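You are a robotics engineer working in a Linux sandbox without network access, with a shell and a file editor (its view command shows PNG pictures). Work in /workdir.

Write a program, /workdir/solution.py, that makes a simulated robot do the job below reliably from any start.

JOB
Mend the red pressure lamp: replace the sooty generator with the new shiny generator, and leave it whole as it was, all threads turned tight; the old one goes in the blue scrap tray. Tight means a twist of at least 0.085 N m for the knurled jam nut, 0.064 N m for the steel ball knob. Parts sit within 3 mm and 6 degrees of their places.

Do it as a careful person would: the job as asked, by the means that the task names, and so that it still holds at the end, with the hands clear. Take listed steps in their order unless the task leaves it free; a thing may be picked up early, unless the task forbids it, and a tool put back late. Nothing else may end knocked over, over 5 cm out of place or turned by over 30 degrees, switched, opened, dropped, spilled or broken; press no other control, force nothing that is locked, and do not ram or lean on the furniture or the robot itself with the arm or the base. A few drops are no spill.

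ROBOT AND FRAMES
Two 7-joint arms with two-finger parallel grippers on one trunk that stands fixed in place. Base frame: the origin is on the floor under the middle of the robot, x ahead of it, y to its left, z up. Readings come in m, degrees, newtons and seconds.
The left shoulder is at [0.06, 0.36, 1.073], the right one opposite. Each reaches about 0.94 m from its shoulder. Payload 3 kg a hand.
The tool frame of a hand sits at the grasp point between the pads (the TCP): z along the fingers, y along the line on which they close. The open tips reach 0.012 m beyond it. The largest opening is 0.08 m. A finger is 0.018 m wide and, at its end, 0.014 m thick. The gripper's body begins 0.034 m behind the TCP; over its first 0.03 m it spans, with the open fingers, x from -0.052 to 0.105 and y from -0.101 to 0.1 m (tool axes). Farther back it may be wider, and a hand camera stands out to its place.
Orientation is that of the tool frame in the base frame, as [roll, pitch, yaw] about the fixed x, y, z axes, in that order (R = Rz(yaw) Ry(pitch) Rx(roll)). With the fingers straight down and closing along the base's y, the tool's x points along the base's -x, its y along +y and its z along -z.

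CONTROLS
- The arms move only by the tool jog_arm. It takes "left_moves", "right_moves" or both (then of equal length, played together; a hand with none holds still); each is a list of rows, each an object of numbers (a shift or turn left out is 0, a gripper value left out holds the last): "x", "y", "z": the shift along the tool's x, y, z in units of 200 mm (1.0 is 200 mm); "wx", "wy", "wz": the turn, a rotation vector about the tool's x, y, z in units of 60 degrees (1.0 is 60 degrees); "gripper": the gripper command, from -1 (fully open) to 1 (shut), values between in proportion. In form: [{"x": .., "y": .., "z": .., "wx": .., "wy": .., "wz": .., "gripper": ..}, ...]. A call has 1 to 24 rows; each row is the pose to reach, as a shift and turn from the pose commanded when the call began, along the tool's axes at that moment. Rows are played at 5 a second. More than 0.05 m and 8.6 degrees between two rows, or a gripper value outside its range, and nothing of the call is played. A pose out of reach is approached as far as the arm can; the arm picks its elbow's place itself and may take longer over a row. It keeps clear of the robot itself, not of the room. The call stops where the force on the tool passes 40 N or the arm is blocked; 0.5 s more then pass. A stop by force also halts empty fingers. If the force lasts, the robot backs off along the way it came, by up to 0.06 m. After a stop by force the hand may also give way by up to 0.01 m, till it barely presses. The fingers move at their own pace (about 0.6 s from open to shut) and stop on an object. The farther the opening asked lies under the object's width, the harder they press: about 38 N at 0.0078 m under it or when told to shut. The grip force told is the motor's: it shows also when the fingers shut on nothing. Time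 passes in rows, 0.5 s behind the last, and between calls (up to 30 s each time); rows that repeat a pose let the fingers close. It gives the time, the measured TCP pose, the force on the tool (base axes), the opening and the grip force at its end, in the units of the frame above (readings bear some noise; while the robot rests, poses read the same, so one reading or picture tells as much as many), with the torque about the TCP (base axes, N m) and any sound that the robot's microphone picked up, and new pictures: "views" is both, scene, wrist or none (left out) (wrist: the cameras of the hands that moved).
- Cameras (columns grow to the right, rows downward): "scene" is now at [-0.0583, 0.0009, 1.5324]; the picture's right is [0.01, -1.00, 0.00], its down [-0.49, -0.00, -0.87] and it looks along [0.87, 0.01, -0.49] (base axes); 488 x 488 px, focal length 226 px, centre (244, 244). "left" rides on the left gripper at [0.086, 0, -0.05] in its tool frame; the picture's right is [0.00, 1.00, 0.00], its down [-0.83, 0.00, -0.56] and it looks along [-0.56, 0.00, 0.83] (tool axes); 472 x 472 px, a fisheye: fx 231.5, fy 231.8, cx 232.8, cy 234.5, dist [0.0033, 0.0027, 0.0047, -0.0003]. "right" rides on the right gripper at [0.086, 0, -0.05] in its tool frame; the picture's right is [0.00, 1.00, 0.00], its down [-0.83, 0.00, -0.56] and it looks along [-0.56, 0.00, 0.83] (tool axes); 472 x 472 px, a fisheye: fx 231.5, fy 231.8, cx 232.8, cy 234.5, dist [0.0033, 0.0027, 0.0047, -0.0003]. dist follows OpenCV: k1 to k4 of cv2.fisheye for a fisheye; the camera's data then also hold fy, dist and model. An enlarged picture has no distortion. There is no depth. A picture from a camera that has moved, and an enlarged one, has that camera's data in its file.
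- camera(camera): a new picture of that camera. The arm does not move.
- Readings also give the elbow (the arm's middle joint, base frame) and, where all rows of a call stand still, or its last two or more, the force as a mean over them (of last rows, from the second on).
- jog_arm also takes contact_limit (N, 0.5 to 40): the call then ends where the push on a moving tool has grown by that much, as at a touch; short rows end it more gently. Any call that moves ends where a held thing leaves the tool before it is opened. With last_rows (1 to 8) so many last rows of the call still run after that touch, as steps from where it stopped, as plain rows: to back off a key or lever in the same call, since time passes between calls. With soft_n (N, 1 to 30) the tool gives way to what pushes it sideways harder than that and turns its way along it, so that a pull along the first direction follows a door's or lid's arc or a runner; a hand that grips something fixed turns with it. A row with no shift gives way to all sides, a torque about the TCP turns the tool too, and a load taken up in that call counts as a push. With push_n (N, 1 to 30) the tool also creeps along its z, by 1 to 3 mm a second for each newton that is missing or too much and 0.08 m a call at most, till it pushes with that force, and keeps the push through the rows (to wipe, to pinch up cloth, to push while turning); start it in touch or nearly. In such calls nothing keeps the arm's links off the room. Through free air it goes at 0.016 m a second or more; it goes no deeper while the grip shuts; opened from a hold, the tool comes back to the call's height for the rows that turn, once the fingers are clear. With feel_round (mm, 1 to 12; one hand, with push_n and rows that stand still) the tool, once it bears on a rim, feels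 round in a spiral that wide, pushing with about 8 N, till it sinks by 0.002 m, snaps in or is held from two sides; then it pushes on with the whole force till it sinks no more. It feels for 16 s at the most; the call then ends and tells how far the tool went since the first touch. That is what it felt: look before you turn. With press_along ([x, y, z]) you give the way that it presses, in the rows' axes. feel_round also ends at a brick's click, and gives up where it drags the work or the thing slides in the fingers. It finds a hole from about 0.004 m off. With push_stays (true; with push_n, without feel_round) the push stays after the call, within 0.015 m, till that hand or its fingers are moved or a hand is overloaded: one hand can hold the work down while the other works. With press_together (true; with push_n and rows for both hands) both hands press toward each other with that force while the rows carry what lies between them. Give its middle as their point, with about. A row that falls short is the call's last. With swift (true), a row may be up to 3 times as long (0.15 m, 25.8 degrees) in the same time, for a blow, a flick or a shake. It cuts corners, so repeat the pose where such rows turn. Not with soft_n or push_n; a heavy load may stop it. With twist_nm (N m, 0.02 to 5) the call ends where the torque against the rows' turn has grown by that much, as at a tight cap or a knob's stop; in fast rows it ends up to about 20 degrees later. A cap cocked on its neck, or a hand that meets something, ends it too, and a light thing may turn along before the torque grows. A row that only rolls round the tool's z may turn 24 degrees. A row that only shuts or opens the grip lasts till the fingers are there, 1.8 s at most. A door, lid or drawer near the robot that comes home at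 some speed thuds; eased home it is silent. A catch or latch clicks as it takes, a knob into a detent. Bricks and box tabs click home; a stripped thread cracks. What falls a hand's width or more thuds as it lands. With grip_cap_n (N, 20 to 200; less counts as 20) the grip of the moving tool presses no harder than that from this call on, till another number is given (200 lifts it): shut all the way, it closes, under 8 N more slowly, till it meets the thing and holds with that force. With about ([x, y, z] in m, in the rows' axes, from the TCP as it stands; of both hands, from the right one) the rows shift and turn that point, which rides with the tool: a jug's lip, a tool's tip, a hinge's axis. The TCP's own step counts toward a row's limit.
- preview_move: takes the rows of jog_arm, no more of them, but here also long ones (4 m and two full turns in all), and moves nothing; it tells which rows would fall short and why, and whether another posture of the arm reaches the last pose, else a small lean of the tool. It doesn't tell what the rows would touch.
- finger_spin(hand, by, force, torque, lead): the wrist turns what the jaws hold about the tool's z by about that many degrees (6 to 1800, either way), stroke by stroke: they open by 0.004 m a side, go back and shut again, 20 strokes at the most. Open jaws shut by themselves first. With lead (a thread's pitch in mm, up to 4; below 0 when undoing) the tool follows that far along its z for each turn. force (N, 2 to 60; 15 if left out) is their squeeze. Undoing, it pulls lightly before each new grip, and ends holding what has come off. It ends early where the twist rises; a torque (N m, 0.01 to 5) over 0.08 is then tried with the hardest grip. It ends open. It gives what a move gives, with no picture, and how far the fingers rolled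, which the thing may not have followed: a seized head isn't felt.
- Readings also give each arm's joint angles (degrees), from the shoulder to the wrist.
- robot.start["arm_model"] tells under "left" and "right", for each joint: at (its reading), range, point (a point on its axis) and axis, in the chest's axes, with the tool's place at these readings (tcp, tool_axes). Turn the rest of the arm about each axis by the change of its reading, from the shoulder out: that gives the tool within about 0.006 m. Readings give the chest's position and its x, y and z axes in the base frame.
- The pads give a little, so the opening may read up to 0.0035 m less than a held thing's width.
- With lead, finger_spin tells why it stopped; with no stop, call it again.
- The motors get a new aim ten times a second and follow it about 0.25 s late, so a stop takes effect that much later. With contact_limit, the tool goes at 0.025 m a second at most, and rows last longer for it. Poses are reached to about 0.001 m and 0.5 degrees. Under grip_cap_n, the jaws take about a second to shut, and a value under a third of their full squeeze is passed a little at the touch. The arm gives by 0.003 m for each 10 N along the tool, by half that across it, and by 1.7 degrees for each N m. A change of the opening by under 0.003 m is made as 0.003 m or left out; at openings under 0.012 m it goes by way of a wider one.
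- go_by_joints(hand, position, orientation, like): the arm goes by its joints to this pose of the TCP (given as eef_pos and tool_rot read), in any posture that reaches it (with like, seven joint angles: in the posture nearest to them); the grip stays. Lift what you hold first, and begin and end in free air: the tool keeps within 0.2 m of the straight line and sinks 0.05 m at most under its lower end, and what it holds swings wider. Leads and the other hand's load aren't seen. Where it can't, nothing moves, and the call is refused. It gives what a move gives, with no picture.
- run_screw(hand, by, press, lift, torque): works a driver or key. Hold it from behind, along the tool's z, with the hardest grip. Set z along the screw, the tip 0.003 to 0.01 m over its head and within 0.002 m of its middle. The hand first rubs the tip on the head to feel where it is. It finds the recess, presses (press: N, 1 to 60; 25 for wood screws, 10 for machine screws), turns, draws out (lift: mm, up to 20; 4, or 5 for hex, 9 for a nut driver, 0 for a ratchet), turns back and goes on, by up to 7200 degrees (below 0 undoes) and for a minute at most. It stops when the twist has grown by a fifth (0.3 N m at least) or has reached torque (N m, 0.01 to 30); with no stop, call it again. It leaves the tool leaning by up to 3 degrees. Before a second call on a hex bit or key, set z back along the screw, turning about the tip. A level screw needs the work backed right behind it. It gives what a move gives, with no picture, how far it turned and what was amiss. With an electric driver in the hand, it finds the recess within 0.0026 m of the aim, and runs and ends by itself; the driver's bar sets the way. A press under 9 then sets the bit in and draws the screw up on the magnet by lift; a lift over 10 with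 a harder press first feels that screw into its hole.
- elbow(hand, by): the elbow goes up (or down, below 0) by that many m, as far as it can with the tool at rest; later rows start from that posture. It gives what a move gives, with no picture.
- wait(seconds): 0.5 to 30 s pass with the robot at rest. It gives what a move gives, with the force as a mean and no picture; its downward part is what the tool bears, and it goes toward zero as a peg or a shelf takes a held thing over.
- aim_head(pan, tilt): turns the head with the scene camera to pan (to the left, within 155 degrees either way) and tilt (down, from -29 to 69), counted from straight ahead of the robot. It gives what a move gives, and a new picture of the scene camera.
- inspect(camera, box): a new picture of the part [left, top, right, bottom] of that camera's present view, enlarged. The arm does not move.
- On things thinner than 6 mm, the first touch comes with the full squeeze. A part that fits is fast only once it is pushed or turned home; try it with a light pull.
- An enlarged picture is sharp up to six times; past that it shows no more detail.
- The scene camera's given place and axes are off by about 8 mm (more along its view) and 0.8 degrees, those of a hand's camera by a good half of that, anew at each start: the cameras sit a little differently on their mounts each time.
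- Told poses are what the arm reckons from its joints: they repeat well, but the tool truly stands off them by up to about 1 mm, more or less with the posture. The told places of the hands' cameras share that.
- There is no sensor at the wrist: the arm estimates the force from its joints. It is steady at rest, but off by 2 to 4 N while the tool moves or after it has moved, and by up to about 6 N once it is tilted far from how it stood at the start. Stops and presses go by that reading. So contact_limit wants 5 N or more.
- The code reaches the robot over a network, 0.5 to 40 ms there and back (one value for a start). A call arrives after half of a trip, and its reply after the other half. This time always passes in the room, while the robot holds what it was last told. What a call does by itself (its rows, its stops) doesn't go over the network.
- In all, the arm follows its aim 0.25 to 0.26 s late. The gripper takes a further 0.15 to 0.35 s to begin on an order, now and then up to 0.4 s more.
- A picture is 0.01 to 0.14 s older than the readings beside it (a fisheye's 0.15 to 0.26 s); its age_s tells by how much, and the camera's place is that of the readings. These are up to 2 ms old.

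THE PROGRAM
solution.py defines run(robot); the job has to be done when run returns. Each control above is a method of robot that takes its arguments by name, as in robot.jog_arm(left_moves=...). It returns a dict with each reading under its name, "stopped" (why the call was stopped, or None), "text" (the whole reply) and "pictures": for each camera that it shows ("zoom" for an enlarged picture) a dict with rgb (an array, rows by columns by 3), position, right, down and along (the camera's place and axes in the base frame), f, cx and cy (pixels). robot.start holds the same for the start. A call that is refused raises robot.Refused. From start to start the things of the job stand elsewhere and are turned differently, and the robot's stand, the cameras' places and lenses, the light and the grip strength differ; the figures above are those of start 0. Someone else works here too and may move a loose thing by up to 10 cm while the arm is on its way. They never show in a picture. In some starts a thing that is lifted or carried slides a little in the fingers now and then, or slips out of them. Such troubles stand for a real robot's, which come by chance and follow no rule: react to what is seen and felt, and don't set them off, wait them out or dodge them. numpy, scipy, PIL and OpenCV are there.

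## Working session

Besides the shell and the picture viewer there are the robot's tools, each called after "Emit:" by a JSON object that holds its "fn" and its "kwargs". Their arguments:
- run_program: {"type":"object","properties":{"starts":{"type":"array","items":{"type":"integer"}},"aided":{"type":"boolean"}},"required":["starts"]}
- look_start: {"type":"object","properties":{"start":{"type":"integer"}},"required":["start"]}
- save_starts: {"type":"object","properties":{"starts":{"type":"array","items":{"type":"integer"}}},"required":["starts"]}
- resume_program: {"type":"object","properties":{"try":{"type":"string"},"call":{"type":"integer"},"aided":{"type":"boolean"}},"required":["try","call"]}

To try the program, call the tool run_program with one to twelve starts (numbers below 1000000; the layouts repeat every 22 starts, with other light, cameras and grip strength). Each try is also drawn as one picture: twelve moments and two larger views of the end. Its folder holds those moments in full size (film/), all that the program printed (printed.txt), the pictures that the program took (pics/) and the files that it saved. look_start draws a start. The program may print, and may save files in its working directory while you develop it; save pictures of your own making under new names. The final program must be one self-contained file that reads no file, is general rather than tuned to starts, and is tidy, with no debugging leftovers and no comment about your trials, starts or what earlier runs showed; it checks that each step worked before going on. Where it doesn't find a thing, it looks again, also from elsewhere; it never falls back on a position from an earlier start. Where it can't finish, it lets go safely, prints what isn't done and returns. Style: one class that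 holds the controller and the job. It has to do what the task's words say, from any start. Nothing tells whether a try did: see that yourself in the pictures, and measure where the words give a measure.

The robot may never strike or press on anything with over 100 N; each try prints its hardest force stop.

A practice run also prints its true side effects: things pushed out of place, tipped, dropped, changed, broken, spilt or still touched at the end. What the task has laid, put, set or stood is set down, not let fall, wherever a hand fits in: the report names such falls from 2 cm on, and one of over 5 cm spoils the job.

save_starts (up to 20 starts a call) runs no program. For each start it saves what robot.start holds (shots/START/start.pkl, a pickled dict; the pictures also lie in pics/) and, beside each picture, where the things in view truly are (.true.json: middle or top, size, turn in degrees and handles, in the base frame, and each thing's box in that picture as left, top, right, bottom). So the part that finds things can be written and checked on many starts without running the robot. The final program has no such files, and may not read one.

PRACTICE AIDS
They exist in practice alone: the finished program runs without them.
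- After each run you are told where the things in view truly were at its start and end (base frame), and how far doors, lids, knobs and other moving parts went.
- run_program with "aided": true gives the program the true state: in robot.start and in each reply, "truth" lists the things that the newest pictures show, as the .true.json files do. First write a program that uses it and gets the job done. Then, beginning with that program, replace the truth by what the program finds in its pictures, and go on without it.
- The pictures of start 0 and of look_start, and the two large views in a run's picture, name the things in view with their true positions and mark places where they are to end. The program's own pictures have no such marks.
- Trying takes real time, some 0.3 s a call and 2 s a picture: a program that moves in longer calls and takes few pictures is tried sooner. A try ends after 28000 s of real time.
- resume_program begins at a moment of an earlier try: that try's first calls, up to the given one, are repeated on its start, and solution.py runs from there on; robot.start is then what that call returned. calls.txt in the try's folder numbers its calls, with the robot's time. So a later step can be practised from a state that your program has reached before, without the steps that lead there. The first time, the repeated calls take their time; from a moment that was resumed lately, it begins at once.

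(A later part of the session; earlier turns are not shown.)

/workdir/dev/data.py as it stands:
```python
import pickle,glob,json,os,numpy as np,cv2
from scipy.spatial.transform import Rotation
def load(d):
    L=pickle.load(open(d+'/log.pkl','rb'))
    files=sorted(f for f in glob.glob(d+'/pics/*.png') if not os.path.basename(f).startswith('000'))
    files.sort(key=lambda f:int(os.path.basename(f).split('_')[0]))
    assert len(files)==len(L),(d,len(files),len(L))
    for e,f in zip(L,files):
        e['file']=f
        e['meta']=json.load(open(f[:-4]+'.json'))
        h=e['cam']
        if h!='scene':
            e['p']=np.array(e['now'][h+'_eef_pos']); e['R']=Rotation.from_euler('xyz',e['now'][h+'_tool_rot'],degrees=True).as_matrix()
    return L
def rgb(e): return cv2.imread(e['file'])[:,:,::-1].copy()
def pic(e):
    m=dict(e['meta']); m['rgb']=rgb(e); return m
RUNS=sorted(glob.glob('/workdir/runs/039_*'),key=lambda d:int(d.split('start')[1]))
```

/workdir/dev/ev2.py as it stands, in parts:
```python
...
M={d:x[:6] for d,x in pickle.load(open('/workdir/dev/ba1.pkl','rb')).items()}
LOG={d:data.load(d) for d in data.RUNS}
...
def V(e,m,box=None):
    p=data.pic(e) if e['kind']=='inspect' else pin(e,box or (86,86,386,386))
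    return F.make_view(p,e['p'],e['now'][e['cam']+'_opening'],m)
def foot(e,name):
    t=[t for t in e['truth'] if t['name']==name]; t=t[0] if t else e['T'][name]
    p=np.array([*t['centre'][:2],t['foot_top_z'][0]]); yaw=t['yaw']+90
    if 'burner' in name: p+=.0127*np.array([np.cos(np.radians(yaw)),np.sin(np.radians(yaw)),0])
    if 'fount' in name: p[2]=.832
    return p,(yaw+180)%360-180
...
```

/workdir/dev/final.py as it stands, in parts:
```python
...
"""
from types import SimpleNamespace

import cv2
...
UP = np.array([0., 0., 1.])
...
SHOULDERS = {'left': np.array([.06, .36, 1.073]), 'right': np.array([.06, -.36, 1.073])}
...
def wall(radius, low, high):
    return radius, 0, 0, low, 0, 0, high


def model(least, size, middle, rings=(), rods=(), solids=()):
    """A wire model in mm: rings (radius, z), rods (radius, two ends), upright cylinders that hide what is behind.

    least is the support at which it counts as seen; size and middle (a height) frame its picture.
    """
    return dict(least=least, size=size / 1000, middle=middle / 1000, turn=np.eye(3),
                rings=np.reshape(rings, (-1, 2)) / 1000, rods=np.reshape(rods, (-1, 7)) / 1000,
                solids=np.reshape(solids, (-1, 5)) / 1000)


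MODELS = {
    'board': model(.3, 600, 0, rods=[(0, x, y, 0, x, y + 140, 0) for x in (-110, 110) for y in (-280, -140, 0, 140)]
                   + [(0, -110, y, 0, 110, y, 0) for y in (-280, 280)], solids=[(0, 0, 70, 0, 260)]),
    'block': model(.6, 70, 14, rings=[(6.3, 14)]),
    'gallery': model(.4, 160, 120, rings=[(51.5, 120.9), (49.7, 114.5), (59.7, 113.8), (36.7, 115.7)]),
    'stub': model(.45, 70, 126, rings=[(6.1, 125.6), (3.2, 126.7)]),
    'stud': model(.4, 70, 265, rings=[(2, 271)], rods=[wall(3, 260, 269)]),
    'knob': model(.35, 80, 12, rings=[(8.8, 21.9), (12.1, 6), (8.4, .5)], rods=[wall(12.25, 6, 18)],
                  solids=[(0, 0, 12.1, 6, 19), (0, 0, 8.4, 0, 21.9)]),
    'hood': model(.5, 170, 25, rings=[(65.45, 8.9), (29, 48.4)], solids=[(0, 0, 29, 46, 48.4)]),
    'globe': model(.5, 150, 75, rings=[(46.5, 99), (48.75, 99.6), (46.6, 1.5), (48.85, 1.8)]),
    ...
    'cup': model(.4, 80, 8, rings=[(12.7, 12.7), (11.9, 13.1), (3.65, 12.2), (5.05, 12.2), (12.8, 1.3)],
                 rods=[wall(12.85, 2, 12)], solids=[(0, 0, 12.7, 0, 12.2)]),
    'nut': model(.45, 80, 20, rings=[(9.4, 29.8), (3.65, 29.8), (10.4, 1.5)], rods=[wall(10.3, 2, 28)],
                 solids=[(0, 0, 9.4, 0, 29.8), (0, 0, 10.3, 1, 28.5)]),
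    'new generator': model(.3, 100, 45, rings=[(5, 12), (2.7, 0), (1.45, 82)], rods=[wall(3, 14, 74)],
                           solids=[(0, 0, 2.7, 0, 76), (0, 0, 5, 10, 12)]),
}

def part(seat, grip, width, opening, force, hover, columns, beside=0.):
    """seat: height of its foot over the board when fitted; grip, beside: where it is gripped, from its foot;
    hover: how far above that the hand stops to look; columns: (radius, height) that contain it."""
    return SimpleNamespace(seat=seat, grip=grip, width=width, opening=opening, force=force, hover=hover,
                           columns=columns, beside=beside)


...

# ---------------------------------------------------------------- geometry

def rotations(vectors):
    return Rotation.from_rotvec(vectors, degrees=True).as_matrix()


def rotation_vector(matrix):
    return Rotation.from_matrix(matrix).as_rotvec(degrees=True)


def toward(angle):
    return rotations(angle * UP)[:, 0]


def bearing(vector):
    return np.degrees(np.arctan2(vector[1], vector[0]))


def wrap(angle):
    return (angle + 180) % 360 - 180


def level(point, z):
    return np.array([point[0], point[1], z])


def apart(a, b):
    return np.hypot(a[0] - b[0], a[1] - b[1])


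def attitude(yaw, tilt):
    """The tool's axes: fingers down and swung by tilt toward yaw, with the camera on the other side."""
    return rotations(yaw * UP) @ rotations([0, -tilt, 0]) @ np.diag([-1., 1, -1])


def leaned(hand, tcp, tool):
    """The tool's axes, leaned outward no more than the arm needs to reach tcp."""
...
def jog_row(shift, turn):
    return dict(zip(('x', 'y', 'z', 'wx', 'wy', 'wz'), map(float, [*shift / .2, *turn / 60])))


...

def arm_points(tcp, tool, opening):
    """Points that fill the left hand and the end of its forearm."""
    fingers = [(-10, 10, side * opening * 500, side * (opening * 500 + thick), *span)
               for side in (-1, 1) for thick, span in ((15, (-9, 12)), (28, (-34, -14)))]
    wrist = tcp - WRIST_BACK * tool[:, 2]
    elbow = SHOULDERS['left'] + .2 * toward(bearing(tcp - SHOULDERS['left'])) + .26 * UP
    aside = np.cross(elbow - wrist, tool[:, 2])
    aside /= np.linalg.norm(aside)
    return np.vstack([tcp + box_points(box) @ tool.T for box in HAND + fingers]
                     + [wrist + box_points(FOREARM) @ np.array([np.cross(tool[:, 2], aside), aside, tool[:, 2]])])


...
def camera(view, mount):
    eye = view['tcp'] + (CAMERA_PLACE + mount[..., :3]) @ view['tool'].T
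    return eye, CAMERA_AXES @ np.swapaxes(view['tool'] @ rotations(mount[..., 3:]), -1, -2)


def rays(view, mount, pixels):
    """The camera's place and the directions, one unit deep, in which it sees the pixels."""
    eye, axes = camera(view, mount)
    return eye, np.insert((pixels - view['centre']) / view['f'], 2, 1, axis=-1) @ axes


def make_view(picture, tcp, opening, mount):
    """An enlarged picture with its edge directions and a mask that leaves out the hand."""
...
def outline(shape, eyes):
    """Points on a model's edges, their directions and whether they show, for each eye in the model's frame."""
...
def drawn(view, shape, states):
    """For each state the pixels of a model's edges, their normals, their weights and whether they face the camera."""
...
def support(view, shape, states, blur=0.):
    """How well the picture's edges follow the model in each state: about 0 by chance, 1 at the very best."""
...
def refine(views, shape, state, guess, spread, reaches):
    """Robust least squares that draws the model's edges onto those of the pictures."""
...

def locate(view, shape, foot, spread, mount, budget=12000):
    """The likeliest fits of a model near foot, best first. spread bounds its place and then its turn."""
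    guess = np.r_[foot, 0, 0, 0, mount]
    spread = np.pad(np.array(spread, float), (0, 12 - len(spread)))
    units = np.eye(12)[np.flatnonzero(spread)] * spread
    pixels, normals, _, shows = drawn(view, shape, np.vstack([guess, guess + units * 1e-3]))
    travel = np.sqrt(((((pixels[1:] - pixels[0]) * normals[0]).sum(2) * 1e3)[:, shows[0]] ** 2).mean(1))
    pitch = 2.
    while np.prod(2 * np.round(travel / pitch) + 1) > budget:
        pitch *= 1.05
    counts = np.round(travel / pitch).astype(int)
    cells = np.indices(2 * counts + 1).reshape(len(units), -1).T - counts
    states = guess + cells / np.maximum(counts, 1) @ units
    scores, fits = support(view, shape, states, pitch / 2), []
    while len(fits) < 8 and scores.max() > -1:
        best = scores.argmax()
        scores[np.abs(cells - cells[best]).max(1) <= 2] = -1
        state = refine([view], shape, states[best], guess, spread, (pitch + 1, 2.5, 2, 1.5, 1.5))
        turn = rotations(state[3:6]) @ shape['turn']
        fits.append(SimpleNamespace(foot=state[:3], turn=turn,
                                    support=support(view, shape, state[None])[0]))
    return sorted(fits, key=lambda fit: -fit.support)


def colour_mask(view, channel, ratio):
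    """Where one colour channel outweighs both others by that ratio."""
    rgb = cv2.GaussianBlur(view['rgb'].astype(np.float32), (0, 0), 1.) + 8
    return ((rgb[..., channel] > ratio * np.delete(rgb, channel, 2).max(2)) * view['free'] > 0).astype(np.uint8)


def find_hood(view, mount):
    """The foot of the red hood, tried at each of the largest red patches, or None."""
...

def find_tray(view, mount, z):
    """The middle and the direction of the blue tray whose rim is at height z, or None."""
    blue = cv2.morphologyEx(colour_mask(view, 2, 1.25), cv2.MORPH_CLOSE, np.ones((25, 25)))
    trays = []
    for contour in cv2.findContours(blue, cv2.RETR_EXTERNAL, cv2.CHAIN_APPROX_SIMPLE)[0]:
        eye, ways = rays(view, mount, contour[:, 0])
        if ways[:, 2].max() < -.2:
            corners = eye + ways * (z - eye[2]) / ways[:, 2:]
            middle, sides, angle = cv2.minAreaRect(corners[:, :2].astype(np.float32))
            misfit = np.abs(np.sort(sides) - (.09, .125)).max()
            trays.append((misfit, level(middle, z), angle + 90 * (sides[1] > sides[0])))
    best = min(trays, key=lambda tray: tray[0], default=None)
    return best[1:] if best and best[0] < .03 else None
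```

View /workdir/pics/m1.png

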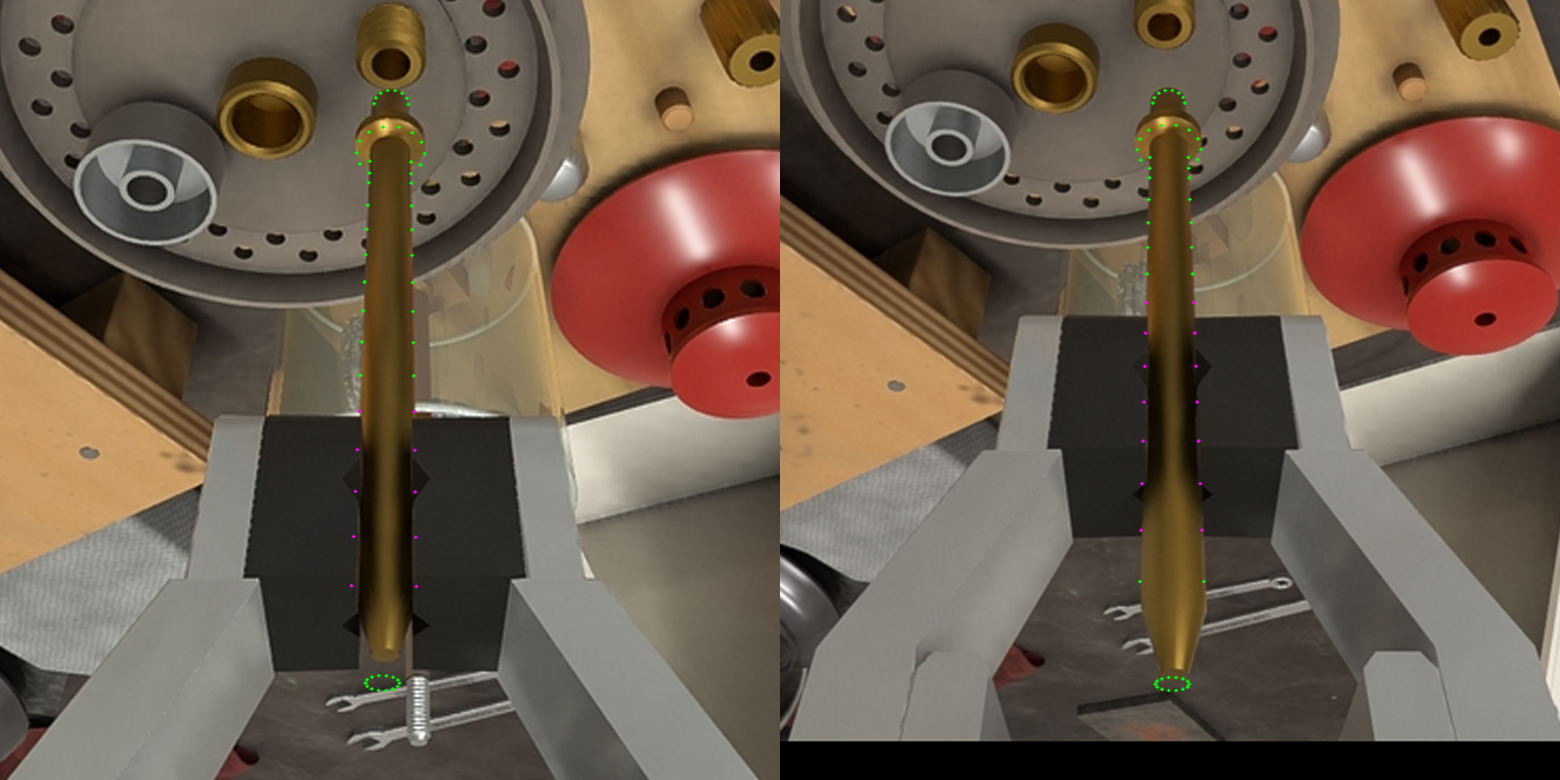

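```bash
cd /workdir/dev && cat > t3.py <<'EOF'
from ev2 import *
key='new generator'
C=[]
for d in data.RUNS:
    for i in (51,53,54):
        e=LOG[d][i]; c,yaw=foot(e,'shiny generator'); C.append((d,i,V(e,M[d]),c))
def test(sh,tag):
    E=[];S=[]
    np.random.seed(1)
    for d,i,v,c in C:
        if i==51: continue
        g=c+np.r_[np.random.randn(2)*.0005,np.random.uniform(-.007,.007)]
        f=F.locate(v,sh,g,[.002,.002,.011],M[d])[0]; E.append(v['tool'].T@(f.foot-c)*1000); S.append(f.support)
    E=np.array(E); print(tag,'mean',E.mean(0),'sd',E.std(0),'max',np.abs(E).max(0),'sup %.2f %.2f'%(np.mean(S),min(S)))
base=F.MODELS[key]; test(base,'base')
st={(d,i):F.locate(v,base,c,[.001,.001,0],M[d])[0].foot for d,i,v,c in C}
for name,rs,zs in (('foot',np.arange(2.2,3.2,.2),np.arange(-1.5,2,.5)),('collar',np.arange(4.4,5.7,.2),np.arange(8,14,.5)),('tip',np.arange(.8,1.9,.2),np.arange(79,84,.5))):
    print(name,zs)
    for r in rs:
        sol={'foot':[(0,0,r,0,76)],'collar':[(0,0,3,12,76)],'tip':[]}[name]
        print(' %.1f'%r,np.array([np.mean([F.support(v,F.model(0,0,0,rings=[(r,z)],solids=sol),np.r_[st[d,i],0,0,0,M[d]][None])[0] for d,i,v,c in C]) for z in zs]))
for r in np.arange(2.6,3.3,.1): print('%.1f %.2f'%(r,np.mean([F.support(v,F.model(0,0,0,rods=[F.wall(r,14,74)]),np.r_[st[d,i],0,0,0,M[d]][None])[0] for d,i,v,c in C])),end='; ')
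EOF
python t3.py
```

```text
base mean [ 0.15  0.01 -0.65] sd [0.59 0.37 1.25] max [1.42 0.79 4.13] sup 0.60 0.41
foot [-1.5 -1.  -0.5  0.   0.5  1.   1.5]
 2.2 [-0.01  0.1   0.2   0.28  0.31  0.29  0.24]
 2.4 [-0.03  0.08  0.18  0.27  0.32  0.32  0.28]
 2.6 [-0.04  0.05  0.16  0.25  0.32  0.34  0.32]
 2.8 [0.04 0.13 0.24 0.35 0.45 0.52 0.52]
 3.0 [0.01 0.09 0.19 0.29 0.39 0.48 0.52]
collar [ 8.   8.5  9.   9.5 10.  10.5 11.  11.5 12.  12.5 13.  13.5]
 4.4 [0.38 0.41 0.44 0.45 0.46 0.51 0.48 0.39 0.3  0.3  0.33 0.33]
 4.6 [0.19 0.26 0.32 0.34 0.37 0.41 0.45 0.43 0.35 0.29 0.27 0.23]
 4.8 [0.18 0.27 0.35 0.4  0.43 0.46 0.51 0.53 0.47 0.37 0.29 0.22]
 5.0 [0.17 0.28 0.37 0.45 0.5  0.53 0.54 0.57 0.54 0.44 0.3  0.2 ]
 5.2 [0.16 0.27 0.39 0.49 0.54 0.57 0.58 0.59 0.57 0.48 0.32 0.19]
 5.4 [0.16 0.26 0.38 0.49 0.57 0.6  0.62 0.61 0.57 0.48 0.34 0.18]
 5.6 [0.15 0.24 0.34 0.46 0.56 0.62 0.63 0.61 0.54 0.45 0.33 0.2 ]
tip [79.  79.5 80.  80.5 81.  81.5 82.  82.5 83.  83.5]
 0.8 [-0.2  -0.19 -0.18 -0.17 -0.12  0.02  0.17  0.16  0.08  0.06]
 1.0 [-0.19 -0.18 -0.18 -0.17 -0.1   0.02  0.21  0.16  0.06  0.05]
 1.2 [-0.19 -0.2  -0.19 -0.17 -0.08  0.03  0.2   0.14  0.04  0.04]
 1.4 [-0.2  -0.2  -0.18 -0.15 -0.06  0.04  0.16  0.1   0.03  0.02]
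 1.6 [-0.2  -0.18 -0.15 -0.13 -0.06  0.04  0.09  0.04  0.02  0.01]
 1.8 [-0.17 -0.16 -0.15 -0.12 -0.07  0.02  0.02 -0.    0.02  0.01]
2.6 0.91; 2.7 0.91; 2.8 0.89; 2.9 0.86; 3.0 0.83; 3.1 0.77; 3.2 0.68; 
```

```bash
cd /workdir/dev && python - <<'EOF'
s=open('t3.py').read()
s=s[:s.index('st={')]+'''
W=F.wall
for tag,rings,r in (('a',[(5,11.5),(2.8,.6),(1.1,82)],2.85),('b',[(5,12),(5,10),(2.8,.6),(1.1,82)],2.85),('c',[(5,11.8),(5,10.3),(2.8,.8),(1.15,82)],2.95),('d',[(5,12),(5,10),(2.8,.3),(1.15,82)],3),('e',[(5.1,11.3),(2.8,.8),(1.15,82)],2.95)):
    test(F.model(0,0,0,rings=rings,rods=[W(r,14,74)],solids=[(0,0,2.8,0,76),(0,0,5,10,11.8)]),tag)
    test(F.model(0,0,0,rings=rings,rods=[W(r,14,74)]+[(0,0,s*2.95,74,0,s*1.15,82) for s in (-1,1)],solids=[(0,0,2.8,0,74),(0,0,5,10,11.8)]),tag+'+') if 0 else 0
'''
open('t3.py','w').write(s)
EOF
python t3.py
```

```text
base mean [ 0.15  0.01 -0.65] sd [0.59 0.37 1.25] max [1.42 0.79 4.13] sup 0.60 0.41
a mean [-0.07 -0.01 -0.04] sd [0.46 0.36 0.74] max [0.96 0.8  1.49] sup 0.72 0.54
b mean [ 0.16  0.01 -0.1 ] sd [0.54 0.36 0.78] max [1.4  0.8  2.29] sup 0.68 0.53
c mean [0.06 0.   0.11] sd [0.41 0.36 0.69] max [0.95 0.83 1.37] sup 0.69 0.54
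d mean [-0.05  0.01 -0.08] sd [0.43 0.37 0.72] max [1.   0.8  1.78] sup 0.64 0.50
e mean [ 0.01  0.01 -0.3 ] sd [0.63 0.36 0.97] max [1.24 0.82 2.84] sup 0.72 0.57
```

```bash
cd /workdir/dev && python - <<'EOF'
s=open('final.py').read()
s=s.replace("""rings=[(5, 12), (2.7, 0), (1.45, 82)], rods=[wall(3, 14, 74)],
                           solids=[(0, 0, 2.7, 0, 76), (0, 0, 5, 10, 12)]),""","""rings=[(5, 11.8), (5, 10.3), (2.8, .8), (1.15, 82)],
                           rods=[wall(2.95, 14, 74)], solids=[(0, 0, 2.8, 0, 76), (0, 0, 5, 10, 11.8)]),""")
open('final.py','w').write(s)
EOF
cat > t4.py <<'EOF'
from ev2 import *
NAMES={'knob':'steel ball knob','hood':'red enamel hood','globe':'dusty glass globe','burner':'tarnished burner','cup':'preheater cup','nut':'knurled jam nut','new generator':'shiny generator'}
for key in ('nut','knob','cup','hood','globe'):
    out=[];t=time.time()
    for d in data.RUNS:
        e=LOG[d][55]; v=V(e,M[d],(96,96,376,376)); c,_=foot(e,NAMES[key])
        fs=F.locate(v,F.MODELS[key],c+[.04,-.05,0],[.11,.11],M[d],40000)
        k=[i for i,f in enumerate(fs) if F.apart(f.foot,c)<.003]
        out.append('%s:%.2f/%.2f'%(k[0] if k else '-',fs[k[0]].support if k else 0,max([f.support for f in fs if F.apart(f.foot,c)>.006]+[0])))
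    print(key,' '.join(out),'%.1fs'%((time.time()-t)/12))
# absent
for key in ('nut','knob','cup','stub','block','stud','hood','globe','burner','new generator','gallery'):
    s=key
    for i,ref in ((37,'red lamp fount'),(52,'red lamp fount'),(61,'red lamp fount'),(82,'steel ball knob'),(56,'knurled jam nut'),(51,'shiny generator')):
        best=[]
        for d in data.RUNS[:6]:
            if i>=len(LOG[d]) or LOG[d][i]['tag']!=LOG[data.RUNS[0]][i]['tag']: continue
            e=LOG[d][i]; v=V(e,M[d]); c,_=foot(e,ref); c=c.copy()
            if 'fount' in ref and key not in ('stub','gallery','stud'): c[2]+=.115
            if key in ('stub','gallery') and 'fount' not in ref: c[2]-=.12
            if key=='stud': c[2]-=.15 if 'fount' in ref else .26
            true=[foot(e,NAMES[key])[0]] if key in NAMES else []
            fs=F.locate(v,F.MODELS[key],c,[.04,.04],M[d])
            best.append(max([f.support for f in fs if not any(F.apart(f.foot,q)<.006 for q in true)]+[0]))
        s+='  %d: %.2f'%(i,max(best))
    print(s)
EOF
python t4.py
```

```text
nut 1:0.57/0.68 -:0.00/0.69 0:0.82/0.76 -:0.00/0.71 -:0.00/0.70 1:0.61/0.74 1:0.64/0.70 0:0.78/0.74 0:0.80/0.71 -:0.00/0.74 -:0.00/0.70 -:0.00/0.73 0.2s
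knob 0:0.92/0.88 0:0.92/0.59 0:0.90/0.53 0:0.93/0.60 -:0.00/0.92 0:0.91/0.89 0:0.91/0.58 0:0.92/0.50 -:0.00/0.90 0:0.92/0.59 0:0.94/0.50 -:0.00/0.91 0.2s
cup 0:0.58/0.35 0:0.66/0.41 0:0.70/0.38 0:0.64/0.44 0:0.71/0.35 0:0.67/0.31 0:0.68/0.26 0:0.63/0.44 0:0.73/0.35 0:0.69/0.31 0:0.68/0.36 0:0.68/0.37 0.4s
hood 0:0.71/0.42 0:0.73/0.49 0:0.82/0.42 0:0.75/0.52 -:0.00/0.47 0:0.72/0.48 0:0.76/0.49 0:0.73/0.45 -:0.00/0.42 -:0.00/0.43 -:0.00/0.43 -:0.00/0.44 0.2s
globe 0:0.64/0.55 0:0.64/0.44 0:0.72/0.32 0:0.62/0.33 -:0.00/0.53 0:0.68/0.35 0:0.65/0.46 0:0.69/0.35 2:0.45/0.55 -:0.00/0.51 -:0.00/0.56 -:0.00/0.56 0.3s
nut  37: 0.58  52: 0.38  61: 0.31  82: 0.24  56: 0.33  51: 0.29
knob  37: 0.65  52: 0.61  61: 0.48  82: 0.29  56: 0.48  51: 0.33
cup  37: 0.59  52: 0.41  61: 0.33  82: 0.25  56: 0.48  51: 0.24
stub  37: 0.70  52: 0.82  61: 0.62  82: 0.35  56: 0.60  51: 0.49
block  37: 0.96  52: 0.97  61: 0.50  82: 0.48  56: 0.73  51: 0.41
stud  37: 0.74  52: 0.76  61: 0.79  82: 0.44  56: 0.50  51: 0.45
hood  37: 0.32  52: 0.42  61: 0.39  82: 0.23  56: 0.24  51: 0.27
globe  37: 0.42  52: 0.51  61: 0.40  82: 0.18  56: 0.19  51: 0.22
burner  37: 0.31  52: 0.37  61: 0.30  82: 0.16  56: 0.26  51: 0.29
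new generator  37: 0.65  52: 0.52  61: 0.41  82: 0.32  56: 0.32  51: 0.54
gallery  37: 0.84  52: 0.74  61: 0.82  82: 0.13  56: 0.18  51: 0.13
```

```bash
cd /workdir/dev && cat > t5.py <<'EOF'
from ev2 import *
NAMES={'knob':'steel ball knob','hood':'red enamel hood','globe':'dusty glass globe','burner':'tarnished burner','cup':'preheater cup','nut':'knurled jam nut','new generator':'shiny generator'}
def tint(v,shape,state):
    px,_,w,_=F.drawn(v,shape,state[None]); px=px[0][w[0]>.5]
    if len(px)<4: return np.nan
    m=cv2.fillConvexPoly(np.zeros(v['free'].shape,np.uint8),cv2.convexHull(px.astype(np.int32)),1)*v['free']>0
    rgb=v['rgb'][m].astype(float)+4
    return np.median(rgb[:,2]/rgb[:,0])
for key,idx in (('knob',(17,18,19,82,84,55,9)),('cup',(34,35,37,52,55,63)),('nut',(38,40,55,56,58,61)),('hood',(20,55,77,21)),('new generator',(51,53))):
    s=key
    for i in idx:
        T=[]
        for d in data.RUNS:
            L=LOG[d]
            if i>=len(L) or L[i]['tag']!=LOG[data.RUNS[0]][i]['tag']: continue
            e=L[i]; v=V(e,M[d]); c,_=foot(e,NAMES[key]); T.append(tint(v,F.MODELS[key],np.r_[c,0,0,0,M[d]]))
        s+='  %d: %.2f-%.2f'%(i,np.nanmin(T),np.nanmax(T))
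    print(s)
for name,off,i in (('wood',[-.09,.07,-.022],56),('peg',[-.06,.135,-.009],56),('deck',[0,.03,.093],37),('socket',[0,0,.1],37)):
    T=[]
    for d in data.RUNS:
        e=LOG[d][i]; v=V(e,M[d]); c=np.array([*LOG[d][1]['T']['steel ball knob']['centre'][:2],.832])+off; T.append(tint(v,F.model(0,0,0,rings=[(6,22)]),np.r_[c,0,0,0,M[d]]))
    print(name,'%.2f-%.2f'%(np.nanmin(T),np.nanmax(T)))
EOF
python t5.py 2>&1 | grep -v Warn
```

```text
knob  17: 0.81-0.93  18: 0.80-0.92  19: 0.66-0.78  82: 0.62-0.74  84: 0.82-0.93  55: 0.81-0.94  9: 0.89-1.01
cup  34: 0.81-0.93  35: 0.81-0.94  37: 0.93-1.03  52: 0.85-0.98  55: 0.88-1.00  63: 0.81-0.94
nut  38: 0.33-0.38  40: 0.33-0.39  55: 0.41-0.45  56: 0.34-0.45  58: 0.33-0.40  61: 0.27-0.34
hood  20: 0.27-0.31  55: 0.24-0.29  77: 0.28-0.32  21: 0.28-0.34
new generator  51: 0.26-0.36  53: 0.30-0.36
wood 0.54-0.59
peg 0.53-0.61
deck 0.75-0.85
socket 0.45-0.55
```

```bash
cd /workdir/dev && python - <<'EOF'
s=open('final.py').read()
s=s.replace("from types import SimpleNamespace\n","from contextlib import suppress\nfrom types import SimpleNamespace\n")
s=s.replace('''def model(least, size, middle, rings=(), rods=(), solids=()):''','''def model(least, size, middle, rings=(), rods=(), solids=(), tint=(0, np.inf)):''')
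s=s.replace('''    least is the support at which it counts as seen; size and middle (a height) frame its picture.
''','''    least is the support at which it counts as seen, size and middle (a height) frame its picture,
    and tint bounds the ratio of blue to red in its colour.
''')
s=s.replace("turn=np.eye(3),\n                rings","tint=tint, turn=np.eye(3),\n                rings")
s=s.replace("MODELS = {","STEEL, BRASS_OR_RED = (.6, np.inf), (0, .52)\nMODELS = {")
s=s.replace("'knob': model(.35,","'knob': model(.38,")
s=s.replace("(0, 0, 8.4, 0, 21.9)]),","(0, 0, 8.4, 0, 21.9)], tint=STEEL),")
s=s.replace("solids=[(0, 0, 29, 46, 48.4)]),","solids=[(0, 0, 29, 46, 48.4)], tint=BRASS_OR_RED),")
s=s.replace("solids=[(0, 0, 12.7, 0, 12.2)]),","solids=[(0, 0, 12.7, 0, 12.2)], tint=STEEL),")
s=s.replace("(0, 0, 10.3, 1, 28.5)]),","(0, 0, 10.3, 1, 28.5)], tint=BRASS_OR_RED),")
s=s.replace("(0, 0, 5, 10, 11.8)]),","(0, 0, 5, 10, 11.8)], tint=BRASS_OR_RED),")
s=s.replace("'new generator': model(.3,","'new generator': model(.4,")
a=s.index("def part(seat"); b=s.index("# ---------------------------------------------------------------- geometry")
s=s[:a]+'''def part(base, seat, grip, width, opening, force, hover, columns, proud=0., beside=0.):
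    """How a part sits on the lamp and how it is handled.

    Fitted, its foot is seat over the board, in line with base; it rests proud of that till screwed or pushed home.
    It is gripped at grip over its foot and beside its axis; hover above that, the hand stops to look.
    columns are cylinders (radius, height) that contain it.
    """
    return SimpleNamespace(base=base, seat=seat, grip=grip, width=width, opening=opening, force=force, hover=hover,
                           columns=columns, proud=proud, beside=beside)


PARTS = {
    'knob': part('stud', .260, .015, .0243, .040, 25, .035, [(.013, .023)], proud=.006),
    'hood': part('stud', .206, .044, .0574, .080, 25, .045, [(.066, .020), (.048, .034), (.030, .053)]),
    'globe': part('gallery', .113, .098, .0040, .012, 30, .060, [(.049, .100)], beside=.0475),
    'burner': part('gallery', .113, .131, .0055, .020, 200, .045, [(.040, .100), (.004, .158)], proud=.0013),
    'cup': part('stub', .146, .020, .0255, .037, 20, .055, [(.013, .013)]),
    'nut': part('stub', .116, .023, .0203, .031, 30, .070, [(.011, .030)], proud=.0055),
    'old generator': part('stub', .116, .056, .0050, .030, 30, .000, [(.006, .012), (.003, .082)]),
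    'new generator': part('stub', .116, .061, .0053, .022, 30, .040, [(.006, .012), (.003, .082)]),
}
STUB_RADIUS, DECK, THREAD_PITCH = .027, .115, .001
# Where parts wait: on the board, in its frame, or on the lamp's deck, in the lamp's frame.
BLOCK, PEG = (.055, .16, 0), (-.06, .135, 0)
BOARD_PLACES = {'knob': (-.088, .105, 0), 'hood': (-.047, .22, 0), 'new generator': (-.06, -.135, .004)}
DECK_PLACES = {'cup': (.028, 0, DECK), 'nut': (.005, -.032, DECK)}
# Cylinders (x, y, radius, height) that contain the fount, the gallery and the valve wheel.
LAMP_BODY = [(0, 0, .072, .066), (0, 0, .061, .122), (-.07, 0, .018, .1)]
TRAY_SIDES, TRAY_RIM = (.09, .125), .018

# ---------------------------------------------------------------- ways of working

# Hand poses (yaw, tilt, place from the hood's foot) from which the camera's mount is measured.
CALIBRATION_POSES = [(70, 0, (0, 0, .125)), (0, 20, (0, 0, .12)), (0, 0, (-.02, 0, .115)), (-90, 0, (0, 0, .11)),
                     (-180, -45, (-.05, 0, .13)), (-120, -45, (-.03, -.03, .14)), (-150, -20, (-.06, -.03, .17))]
# Hand poses (yaw, tilt, shift) from which to look for a thing that isn't where it was.
VANTAGES = [(-150, -30, (-.09, -.03, 0)), (-100, -30, (-.02, -.12, 0)), (-75, 0, (0, -.02, 0)), (0, 0, (0, 0, 0))]
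# Sideways shifts to try when a part doesn't go in.
NUDGES = np.array([(0, 0, 0), (0, 0, 0), (1, 0, 0), (-1, 0, 0), (0, 1, 0), (0, -1, 0)]) * .0015
RIGHT_REST = np.array([.5, -.3, 1.15])
STROKE = 72

'''+s[b:]
s=s.replace('''def arm_points(tcp, tool, opening):
    """Points that fill the left hand and the end of its forearm."""''','''def arm_points(hand, tcp, tool, opening):
    """Points that fill the hand and the end of its forearm."""''').replace("SHOULDERS['left'] + .2 * toward(bearing(tcp - SHOULDERS['left']))","SHOULDERS[hand] + .2 * toward(bearing(tcp - SHOULDERS[hand]))")
s=s.replace('''def colour_mask(''','''def has_tint(view, shape, foot, mount):
    """Whether the picture has the model's colour inside its outline."""
    pixels, _, weights, _ = drawn(view, shape, np.r_[foot, 0, 0, 0, mount][None])
    rim = pixels[weights > .5].astype(np.int32)
    if len(rim) < 5:
        return False
    inside = cv2.fillConvexPoly(np.zeros(view['free'].shape, np.uint8), cv2.convexHull(rim), 1) * view['free'] > 0
    rgb = view['rgb'][inside] + 4.
    return inside.any() and shape['tint'][0] < np.median(rgb[:, 2] / rgb[:, 0]) < shape['tint'][1]


def colour_mask(''')
a=s.index("def find_tray(")
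s=s[:a]+'''def find_tray(view, z):
    """The blue tray whose rim is at height z: its middle, its direction and the share of it that is covered."""
    blue, trays = colour_mask(view, 2, 1.25), []
    patches = cv2.morphologyEx(blue, cv2.MORPH_CLOSE, np.ones((25, 25)))
    for contour in cv2.findContours(patches, cv2.RETR_EXTERNAL, cv2.CHAIN_APPROX_SIMPLE)[0]:
        eye, ways = rays(view, np.zeros(6), contour[:, 0])
        if ways[:, 2].max() < -.2:
            corners = eye + ways * (z - eye[2]) / ways[:, 2:]
            middle, sides, angle = cv2.minAreaRect(corners[:, :2].astype(np.float32))
            inside = cv2.drawContours(np.zeros_like(blue), [contour], -1, 1, cv2.FILLED) > 0
            trays.append(SimpleNamespace(misfit=np.abs(np.sort(sides) - TRAY_SIDES).max(), middle=level(middle, z),
                                         yaw=angle + 90 * (sides[1] > sides[0]), covered=1 - blue[inside].mean()))
    best = min(trays, key=lambda tray: tray.misfit, default=None)
    return best if best and best.misfit < .025 else None


class Mender:
    """The controller and the job. A step that goes wrong raises RuntimeError and is then tried again."""

    def __init__(self, robot):
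        self.robot, self.now, self.at_rest = robot, robot.start, False
        self.aims = {hand: (self.heading(hand), 0) for hand in SHOULDERS}
        self.held = dict.fromkeys(SHOULDERS)
        self.mount = np.zeros(6)
        self.board, self.board_yaw, self.burner_yaw = None, 0., 0.
        self.places, self.strays, self.undone = {}, set(), []

    # ------------------------------------------------------------ the arms

    def call(self, control, **arguments):
        reply = getattr(self.robot, control)(**arguments)
        self.at_rest = control in ('wait', 'inspect')
        if 'left_eef_pos' in reply:
            self.now = reply
        return reply

    def tcp(self, hand='left'):
        return np.array(self.now[hand + '_eef_pos'])

    def tool(self, hand='left'):
        return Rotation.from_euler('xyz', self.now[hand + '_tool_rot'], degrees=True).as_matrix()

    def heading(self, hand, near=0.):
        """The hand's yaw, counted so that it lies within half a turn of near."""
        return near + wrap(bearing(self.tool(hand)[:, 1]) - 90 - near)

    def jog(self, rows, hand='left', **limits):
        """Plays rows. Returns False if a contact or twist limit ended them."""
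        stop = self.call('jog_arm', **{hand + '_moves': rows}, **limits)['stopped']
        unasked = stop and 'as much as' not in stop and 'amount asked' not in stop
        if unasked:
            self.call('wait', seconds=1.5)
        self.check_hold(hand)
        if unasked:
            raise RuntimeError(stop)
        return not stop

    def move(self, to, yaw=None, tilt=None, hand='left', step=.04, turn=8., opening=None, **limits):
        """Moves the TCP straight to a point. Returns False if a limit stopped it on the way."""
        last_yaw, last_tilt = self.aims[hand]
        yaw, tilt = last_yaw if yaw is None else yaw, last_tilt if tilt is None else tilt
        while True:
            start, axes, last_yaw = self.tcp(hand), self.tool(hand), self.heading(hand, last_yaw)
            swing = yaw - last_yaw
            tip = rotation_vector(rotations(-swing * UP) @ attitude(yaw, tilt) @ axes.T)
            count = int(max(np.linalg.norm(to - start) / step, np.hypot(swing, np.linalg.norm(tip)) / turn))
            while True:
                count += 1
                shares = np.arange(1, min(count, 24) + 1) / count
                shifts = np.outer(shares, to - start)
                tools = [leaned(hand, start + shift, rotations(share * swing * UP) @ rotations(share * tip) @ axes)
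                         for share, shift in zip(shares, shifts)]
                if all(np.linalg.norm(rotation_vector(a.T @ b)) < 8.5 for a, b in zip([axes] + tools, tools)):
                    break
            rows = [jog_row(axes.T @ shift, rotation_vector(axes.T @ tool)) for shift, tool in zip(shifts, tools)]
            if opening is not None:
                rows[0]['gripper'] = 1 - opening / .04
            try:
                arrived = self.jog(rows, hand, **limits)
            finally:
                last_yaw = self.heading(hand, last_yaw + swing * shares[-1] / 2)
                self.aims[hand] = last_yaw, tilt
            if not arrived or count <= 24:
                self.aims[hand] = yaw, tilt
                return arrived

    def rise(self, by, hand='left', **options):
        return self.move(self.tcp(hand) + by * UP, hand=hand, **options)

    def grip(self, opening, hand='left', force=200):
        self.jog([{'gripper': 1 - opening / .04}], hand, grip_cap_n=force)

    def travel(self, to, yaw, tilt=0, opening=None):
        """Takes the empty left hand to a point: up, over everything and down, unless it is nearly there."""
        if apart(self.tcp(), to) > .01 or abs(yaw - self.aims['left'][0]) > 10 or tilt != self.aims['left'][1]:
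            height = max(self.top() + .04, self.board[2] + .29, to[2])
            if self.tcp()[2] < height - .005:
                self.move(level(self.tcp(), height))
            self.move(level(to, height), yaw, tilt, opening=opening)
        self.move(to, yaw, tilt, opening=opening)

    def rest_left(self):
        """Takes the left hand aside, and brings its elbow back over the forearm if it has wandered."""
        self.travel(self.on_board(-.14, .13, .36), -60)
        joints = list(self.now['left_joint angles'])
        if abs(joints[2] - 8) > 12:
            joints[0], joints[2] = joints[0] + joints[2] - 8, 8
            with suppress(self.robot.Refused):
                self.call('go_by_joints', hand='left', position=self.now['left_eef_pos'],
                          orientation=self.now['left_tool_rot'], like=joints)

    def rest_right(self):
        """Draws the right hand back along its fingers and takes it aside."""
        if np.linalg.norm(self.tcp('right') - RIGHT_REST) > .02:
            self.rise(.015, 'right')
            self.move(self.tcp('right') - .1 * self.tool('right')[:, 2], hand='right')
            self.move(level(self.tcp('right'), max(self.tcp('right')[2], self.board[2] + .18)), hand='right')
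            self.move(RIGHT_REST, 40, 30, 'right')

    # ------------------------------------------------------------ where things are

    def on_board(self, *place):
        return self.board + rotations(self.board_yaw * UP) @ place

    def lamp_yaw(self):
        return bearing(self.places['gallery'] - self.places['stub'])

    def on_lamp(self, *place):
        return self.places['gallery'] + rotations(self.lamp_yaw() * UP) @ place

    def seat(self, name):
        return self.places[PARTS[name].base] + PARTS[name].seat * UP

    def mouth(self, name):
        """Where a part comes to rest on the lamp before it is screwed or pushed home."""
        return self.seat(name) + PARTS[name].proud * UP

    def parking(self, name):
        if name in DECK_PLACES:
            return self.on_lamp(*DECK_PLACES[name])
        if name in BOARD_PLACES:
            return self.on_board(*BOARD_PLACES[name])
        return self.places['block'] + (.003 if name == 'burner' else 0) * UP

    def columns(self, without=None):
        """Cylinders (middle of the top, radius) that contain all that stands on the board."""
        away = [without] + [held.name for held in self.held.values() if held]
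        return ([(self.on_lamp(x, y, height), radius) for x, y, radius, height in LAMP_BODY]
                + [(self.on_board(*PEG) + .014 * UP, .005), (self.places['block'] + .014 * UP, .021)]
                + [(foot + height * UP, radius) for name, foot in self.places.items()
                   if name in PARTS and name not in away for radius, height in PARTS[name].columns])

    def top(self):
        return max(top[2] for top, _ in self.columns())

    def room(self, hand, tcp, yaw, tilt, opening, without=None):
        """The least gap between the hand in that pose and other things, unknown ones beyond the board included."""
        points = arm_points(hand, tcp, attitude(yaw, tilt), opening)
        x, y, z = ((points - self.board) @ rotations(self.board_yaw * UP)).T
        gaps = [z + .009, np.maximum(np.minimum(.17 - x, .3 - y), np.maximum(z - .28, -.11 - x))]
        for top, radius in self.columns(without):
            gaps.append(np.maximum(np.linalg.norm(points[:, :2] - top[:2], axis=1) - radius, points[:, 2] - top[2]))
        return np.min(gaps)

    def grip_point(self, name, foot, yaw):
        return foot + PARTS[name].grip * UP + PARTS[name].beside * toward(yaw - 90)

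    def roomiest(self, name, foot, yaw, tilt, tilts):
        """The yaw and tilt nearest to those given at which the left hand has room to grip a part at foot."""
        rooms = {(y, t): self.room('left', self.grip_point(name, foot, y), y, t, PARTS[name].opening, name)
                 for t in tilts for y in [yaw, *range(-195, -89 if t < 0 else 76, 15)]}
        best = max(rooms, key=lambda pose: min(rooms[pose], .012) - 1e-5 * abs(pose[0] - yaw) - .003 * (pose[1] != tilt))
        if rooms[best] < -.004:
            raise RuntimeError(f'the hand has no room round the {name}')
        return best

    # ------------------------------------------------------------ looking

    def look(self, point, size, hand='left'):
        """An enlarged picture that shows about that size round a point."""
        if not self.at_rest:
            self.call('wait', seconds=.5)
        lens, mount = self.robot.start['pictures'][hand], self.mount * (hand == 'left')
        eye, axes = camera(dict(tcp=self.tcp(hand), tool=self.tool(hand)), mount)
        ray = axes @ (point - eye)
        aside = np.hypot(ray[0], ray[1]) + 1e-9
        half = np.clip(lens['f'] * np.arctan2(size / 2, np.linalg.norm(ray)), 40, 160)
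        middle = (lens['cx'], lens['cy']) + lens['f'] * np.arctan2(aside, ray[2]) * ray[:2] / aside
        middle = np.clip(middle, 20 + half, len(lens['rgb']) - 20 - half)
        reply = self.call('inspect', camera=hand, box=[int(edge) for edge in (*(middle - half), *(middle + half))])
        return make_view(reply['pictures']['zoom'], self.tcp(hand), self.now[hand + '_opening'], mount)

    def sight(self, name, foot, spread=.008):
        """A close look for a thing near foot: the picture and the best fit in it."""
        shape, twist = MODELS[name], 0
        if name == 'burner':
            shape, twist = dict(shape, turn=rotations(self.burner_yaw * UP)), 40
        view = self.look(foot + shape['middle'] * UP, shape['size'])
        return view, locate(view, shape, foot, [spread, spread, 0, 0, 0, twist], self.mount)[0]

    def find(self, name, spread=.008):
        """Looks for a thing where it should be, and notes its exact place. Returns whether it is there."""
        _, fit = self.sight(name, self.places[name], spread)
        if fit.support < MODELS[name]['least']:
            return False
        shift = fit.foot - self.places[name]
        for moved in ('gallery', 'stub', 'stud') if name == 'gallery' else (name,):
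            self.places[moved] = self.places[moved] + shift
        if name == 'burner':
            self.burner_yaw = bearing(fit.turn[:, 0])
        return True

    def search(self, name):
        """Looks for a part on the board and on the lamp's deck, round its last place."""
        shape, last, found = MODELS[name], self.places[name], []
        floors = [(level(last, self.board[2]), .12)]
        if name in DECK_PLACES:
            floors.append((self.on_lamp(0, 0, DECK), .045))
        for middle, spread in floors:
            view = self.look(middle + shape['middle'] * UP, 2 * spread + shape['size'])
            guesses = [fit.foot for fit in locate(view, shape, middle, [spread, spread], self.mount, 40000, 30)
                       if self.is_free(name, fit.foot) and has_tint(view, shape, fit.foot, self.mount)]
            for guess in guesses[:3]:
                view, fit = self.sight(name, guess)
                if fit.support > shape['least'] + .1 and has_tint(view, shape, fit.foot, self.mount):
                    found.append(fit)
        if found:
            self.places[name] = max(found, key=lambda fit: fit.support).foot
        return bool(found)

    def is_free(self, name, foot):
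        """Whether a part could stand at foot: not inside anything else that is known."""
        return all(apart(foot, top) > radius or not .01 < top[2] - foot[2] < .13
                   for top, radius in self.columns(name)) or name == 'globe'

    def spot(self, name):
        """Finds a thing: from here if it can be seen, else from other places."""
        if self.find(name):
            return
        for yaw, tilt, shift in VANTAGES:
            self.travel(level(self.places[name] + shift, max(self.top() + .05, self.board[2] + .3)), yaw, tilt)
            if self.find(name) or name in PARTS and self.search(name):
                return
        raise RuntimeError(f'the {name} is nowhere to be seen')

    # ------------------------------------------------------------ taking a part

    def reach(self, name, yaw, tilt):
        """Puts the open fingers round a part, following it if it has been moved. Returns the tilt that had room."""
        part, pose = PARTS[name], (yaw, tilt)
        for _ in range(4):
            expected = self.places[name]
            if name in self.strays:
                pose = self.roomiest(name, expected, yaw, tilt, (0, 18, -20, -45))
            self.travel(self.grip_point(name, expected, pose[0]) + part.hover * UP, *pose, part.opening)
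            self.spot(name)
            if np.linalg.norm(self.places[name] - expected) < .008:
                break
            self.strays.add(name)
        else:
            raise RuntimeError(f'the {name} does not stay in one place')
        point = self.grip_point(name, self.places[name], pose[0])
        self.travel(point + part.hover * .7 * UP, *pose)
        if not self.move(point, contact_limit=7) and not self.move(point, contact_limit=6):
            raise RuntimeError(f'something is in the way of the {name}')
        self.move(point)
        return pose[1]

    def grasp(self, name, hand='left'):
        part = PARTS[name]
        self.grip(0, hand, part.force)
        if abs(self.now[hand + '_opening'] - part.width) > .003:
            raise RuntimeError(f'the {name} is not between the fingers')
        tcp, tool = self.tcp(hand), self.tool(hand)
        foot = level(self.places[name], tcp[2] - part.grip)
        self.held[hand] = SimpleNamespace(name=name, foot=tool.T @ (foot - tcp),
                                          turn=tool.T @ rotations(self.burner_yaw * UP))
        self.strays.discard(name)

    def take(self, name, yaw, tilt=0):
        """Gets a part into the left hand, loosening it if it is fitted.

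        A part that could only be gripped at another tilt is first stood at its parking place.
        """
        if self.held['left']:
            return
        other_tilt = self.reach(name, yaw, tilt)
        if other_tilt != tilt:
            self.grasp(name)
            self.park(self.roomiest(name, self.parking(name), self.aims['left'][0], other_tilt, [other_tilt])[0])
            self.reach(name, yaw, tilt)
        loosen = {'knob': self.unscrew_knob, 'burner': self.pull_burner, 'nut': self.unscrew_nut}.get(name)
        if loosen and np.linalg.norm(self.places[name] - self.seat(name)) < .012:
            loosen()
        else:
            self.grasp(name)

    def check_hold(self, hand):
        """Raises if the hand has lost its part, after noting where that most likely is."""
        held = self.held[hand]
        if held and self.now[hand + '_opening'] < PARTS[held.name].width / 2:
            foot, self.held[hand] = self.held_foot(hand), None
            known = [self.places[held.name], self.mouth(held.name), self.parking(held.name)]
            beneath = [place for place in known if apart(place, foot) < .015]
            self.places[held.name] = beneath[0] if beneath else level(foot, self.board[2])
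            if not beneath:
                self.strays.add(held.name)
            raise RuntimeError(f'the {held.name} slipped out of the fingers')

    # ------------------------------------------------------------ carrying and setting down

    def held_foot(self, hand='left'):
        return self.tcp(hand) + self.tool(hand) @ self.held[hand].foot

    def measure_hold(self):
        """Looks at how the part sits in the fingers, for it may have slid."""
        held = self.held['left']
        shape, twist = dict(MODELS[held.name], turn=self.tool() @ held.turn), 5 * (held.name == 'burner')
        view = self.look(self.held_foot() + shape['middle'] * UP, shape['size'])
        same, slid = (locate(view, shape, self.held_foot() - drop * UP, [.002, .002, span, 0, 0, twist], self.mount)[0]
                      for drop, span in ((0, .001), (.007, .012)))
        fit = slid if slid.support > same.support + .06 else same
        if fit.support > shape['least']:
            held.foot, held.turn = self.tool().T @ (fit.foot - self.tcp()), self.tool().T @ fit.turn

    def carry(self, foot, yaw=None, **options):
        """Moves the held part's foot straight to a point."""
        last_yaw, tilt = self.aims['left']
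        upright = tool = attitude(last_yaw if yaw is None else yaw, tilt)
        for _ in range(3):
            tcp = foot - tool @ self.held['left'].foot
            tool = leaned('left', tcp, upright)
        return self.move(tcp, yaw, **options)

    def lift(self, height):
        """Draws the held part straight up, gently at first, till its foot is at that height."""
        foot = self.held_foot()
        if not self.carry(level(foot, min(foot[2] + .03, height)), step=.005, contact_limit=12):
            raise RuntimeError(f"the {self.held['left'].name} is caught")
        self.carry(level(foot, height), step=.015)
        self.measure_hold()
        if self.held_foot()[2] < height - .003:
            self.carry(level(foot, height))

    def set_down(self, place, entry, landmark=None):
        """Lowers the held part till it rests at place(name). At entry above that, it is lined up by sight."""
        name = self.held['left'].name
        for nudge in NUDGES:
            self.carry(place(name) + entry * UP, contact_limit=8)
            self.measure_hold()
            if landmark:
                self.find(landmark)
            foot = place(name) + nudge
            self.carry(foot + entry * UP, contact_limit=10)
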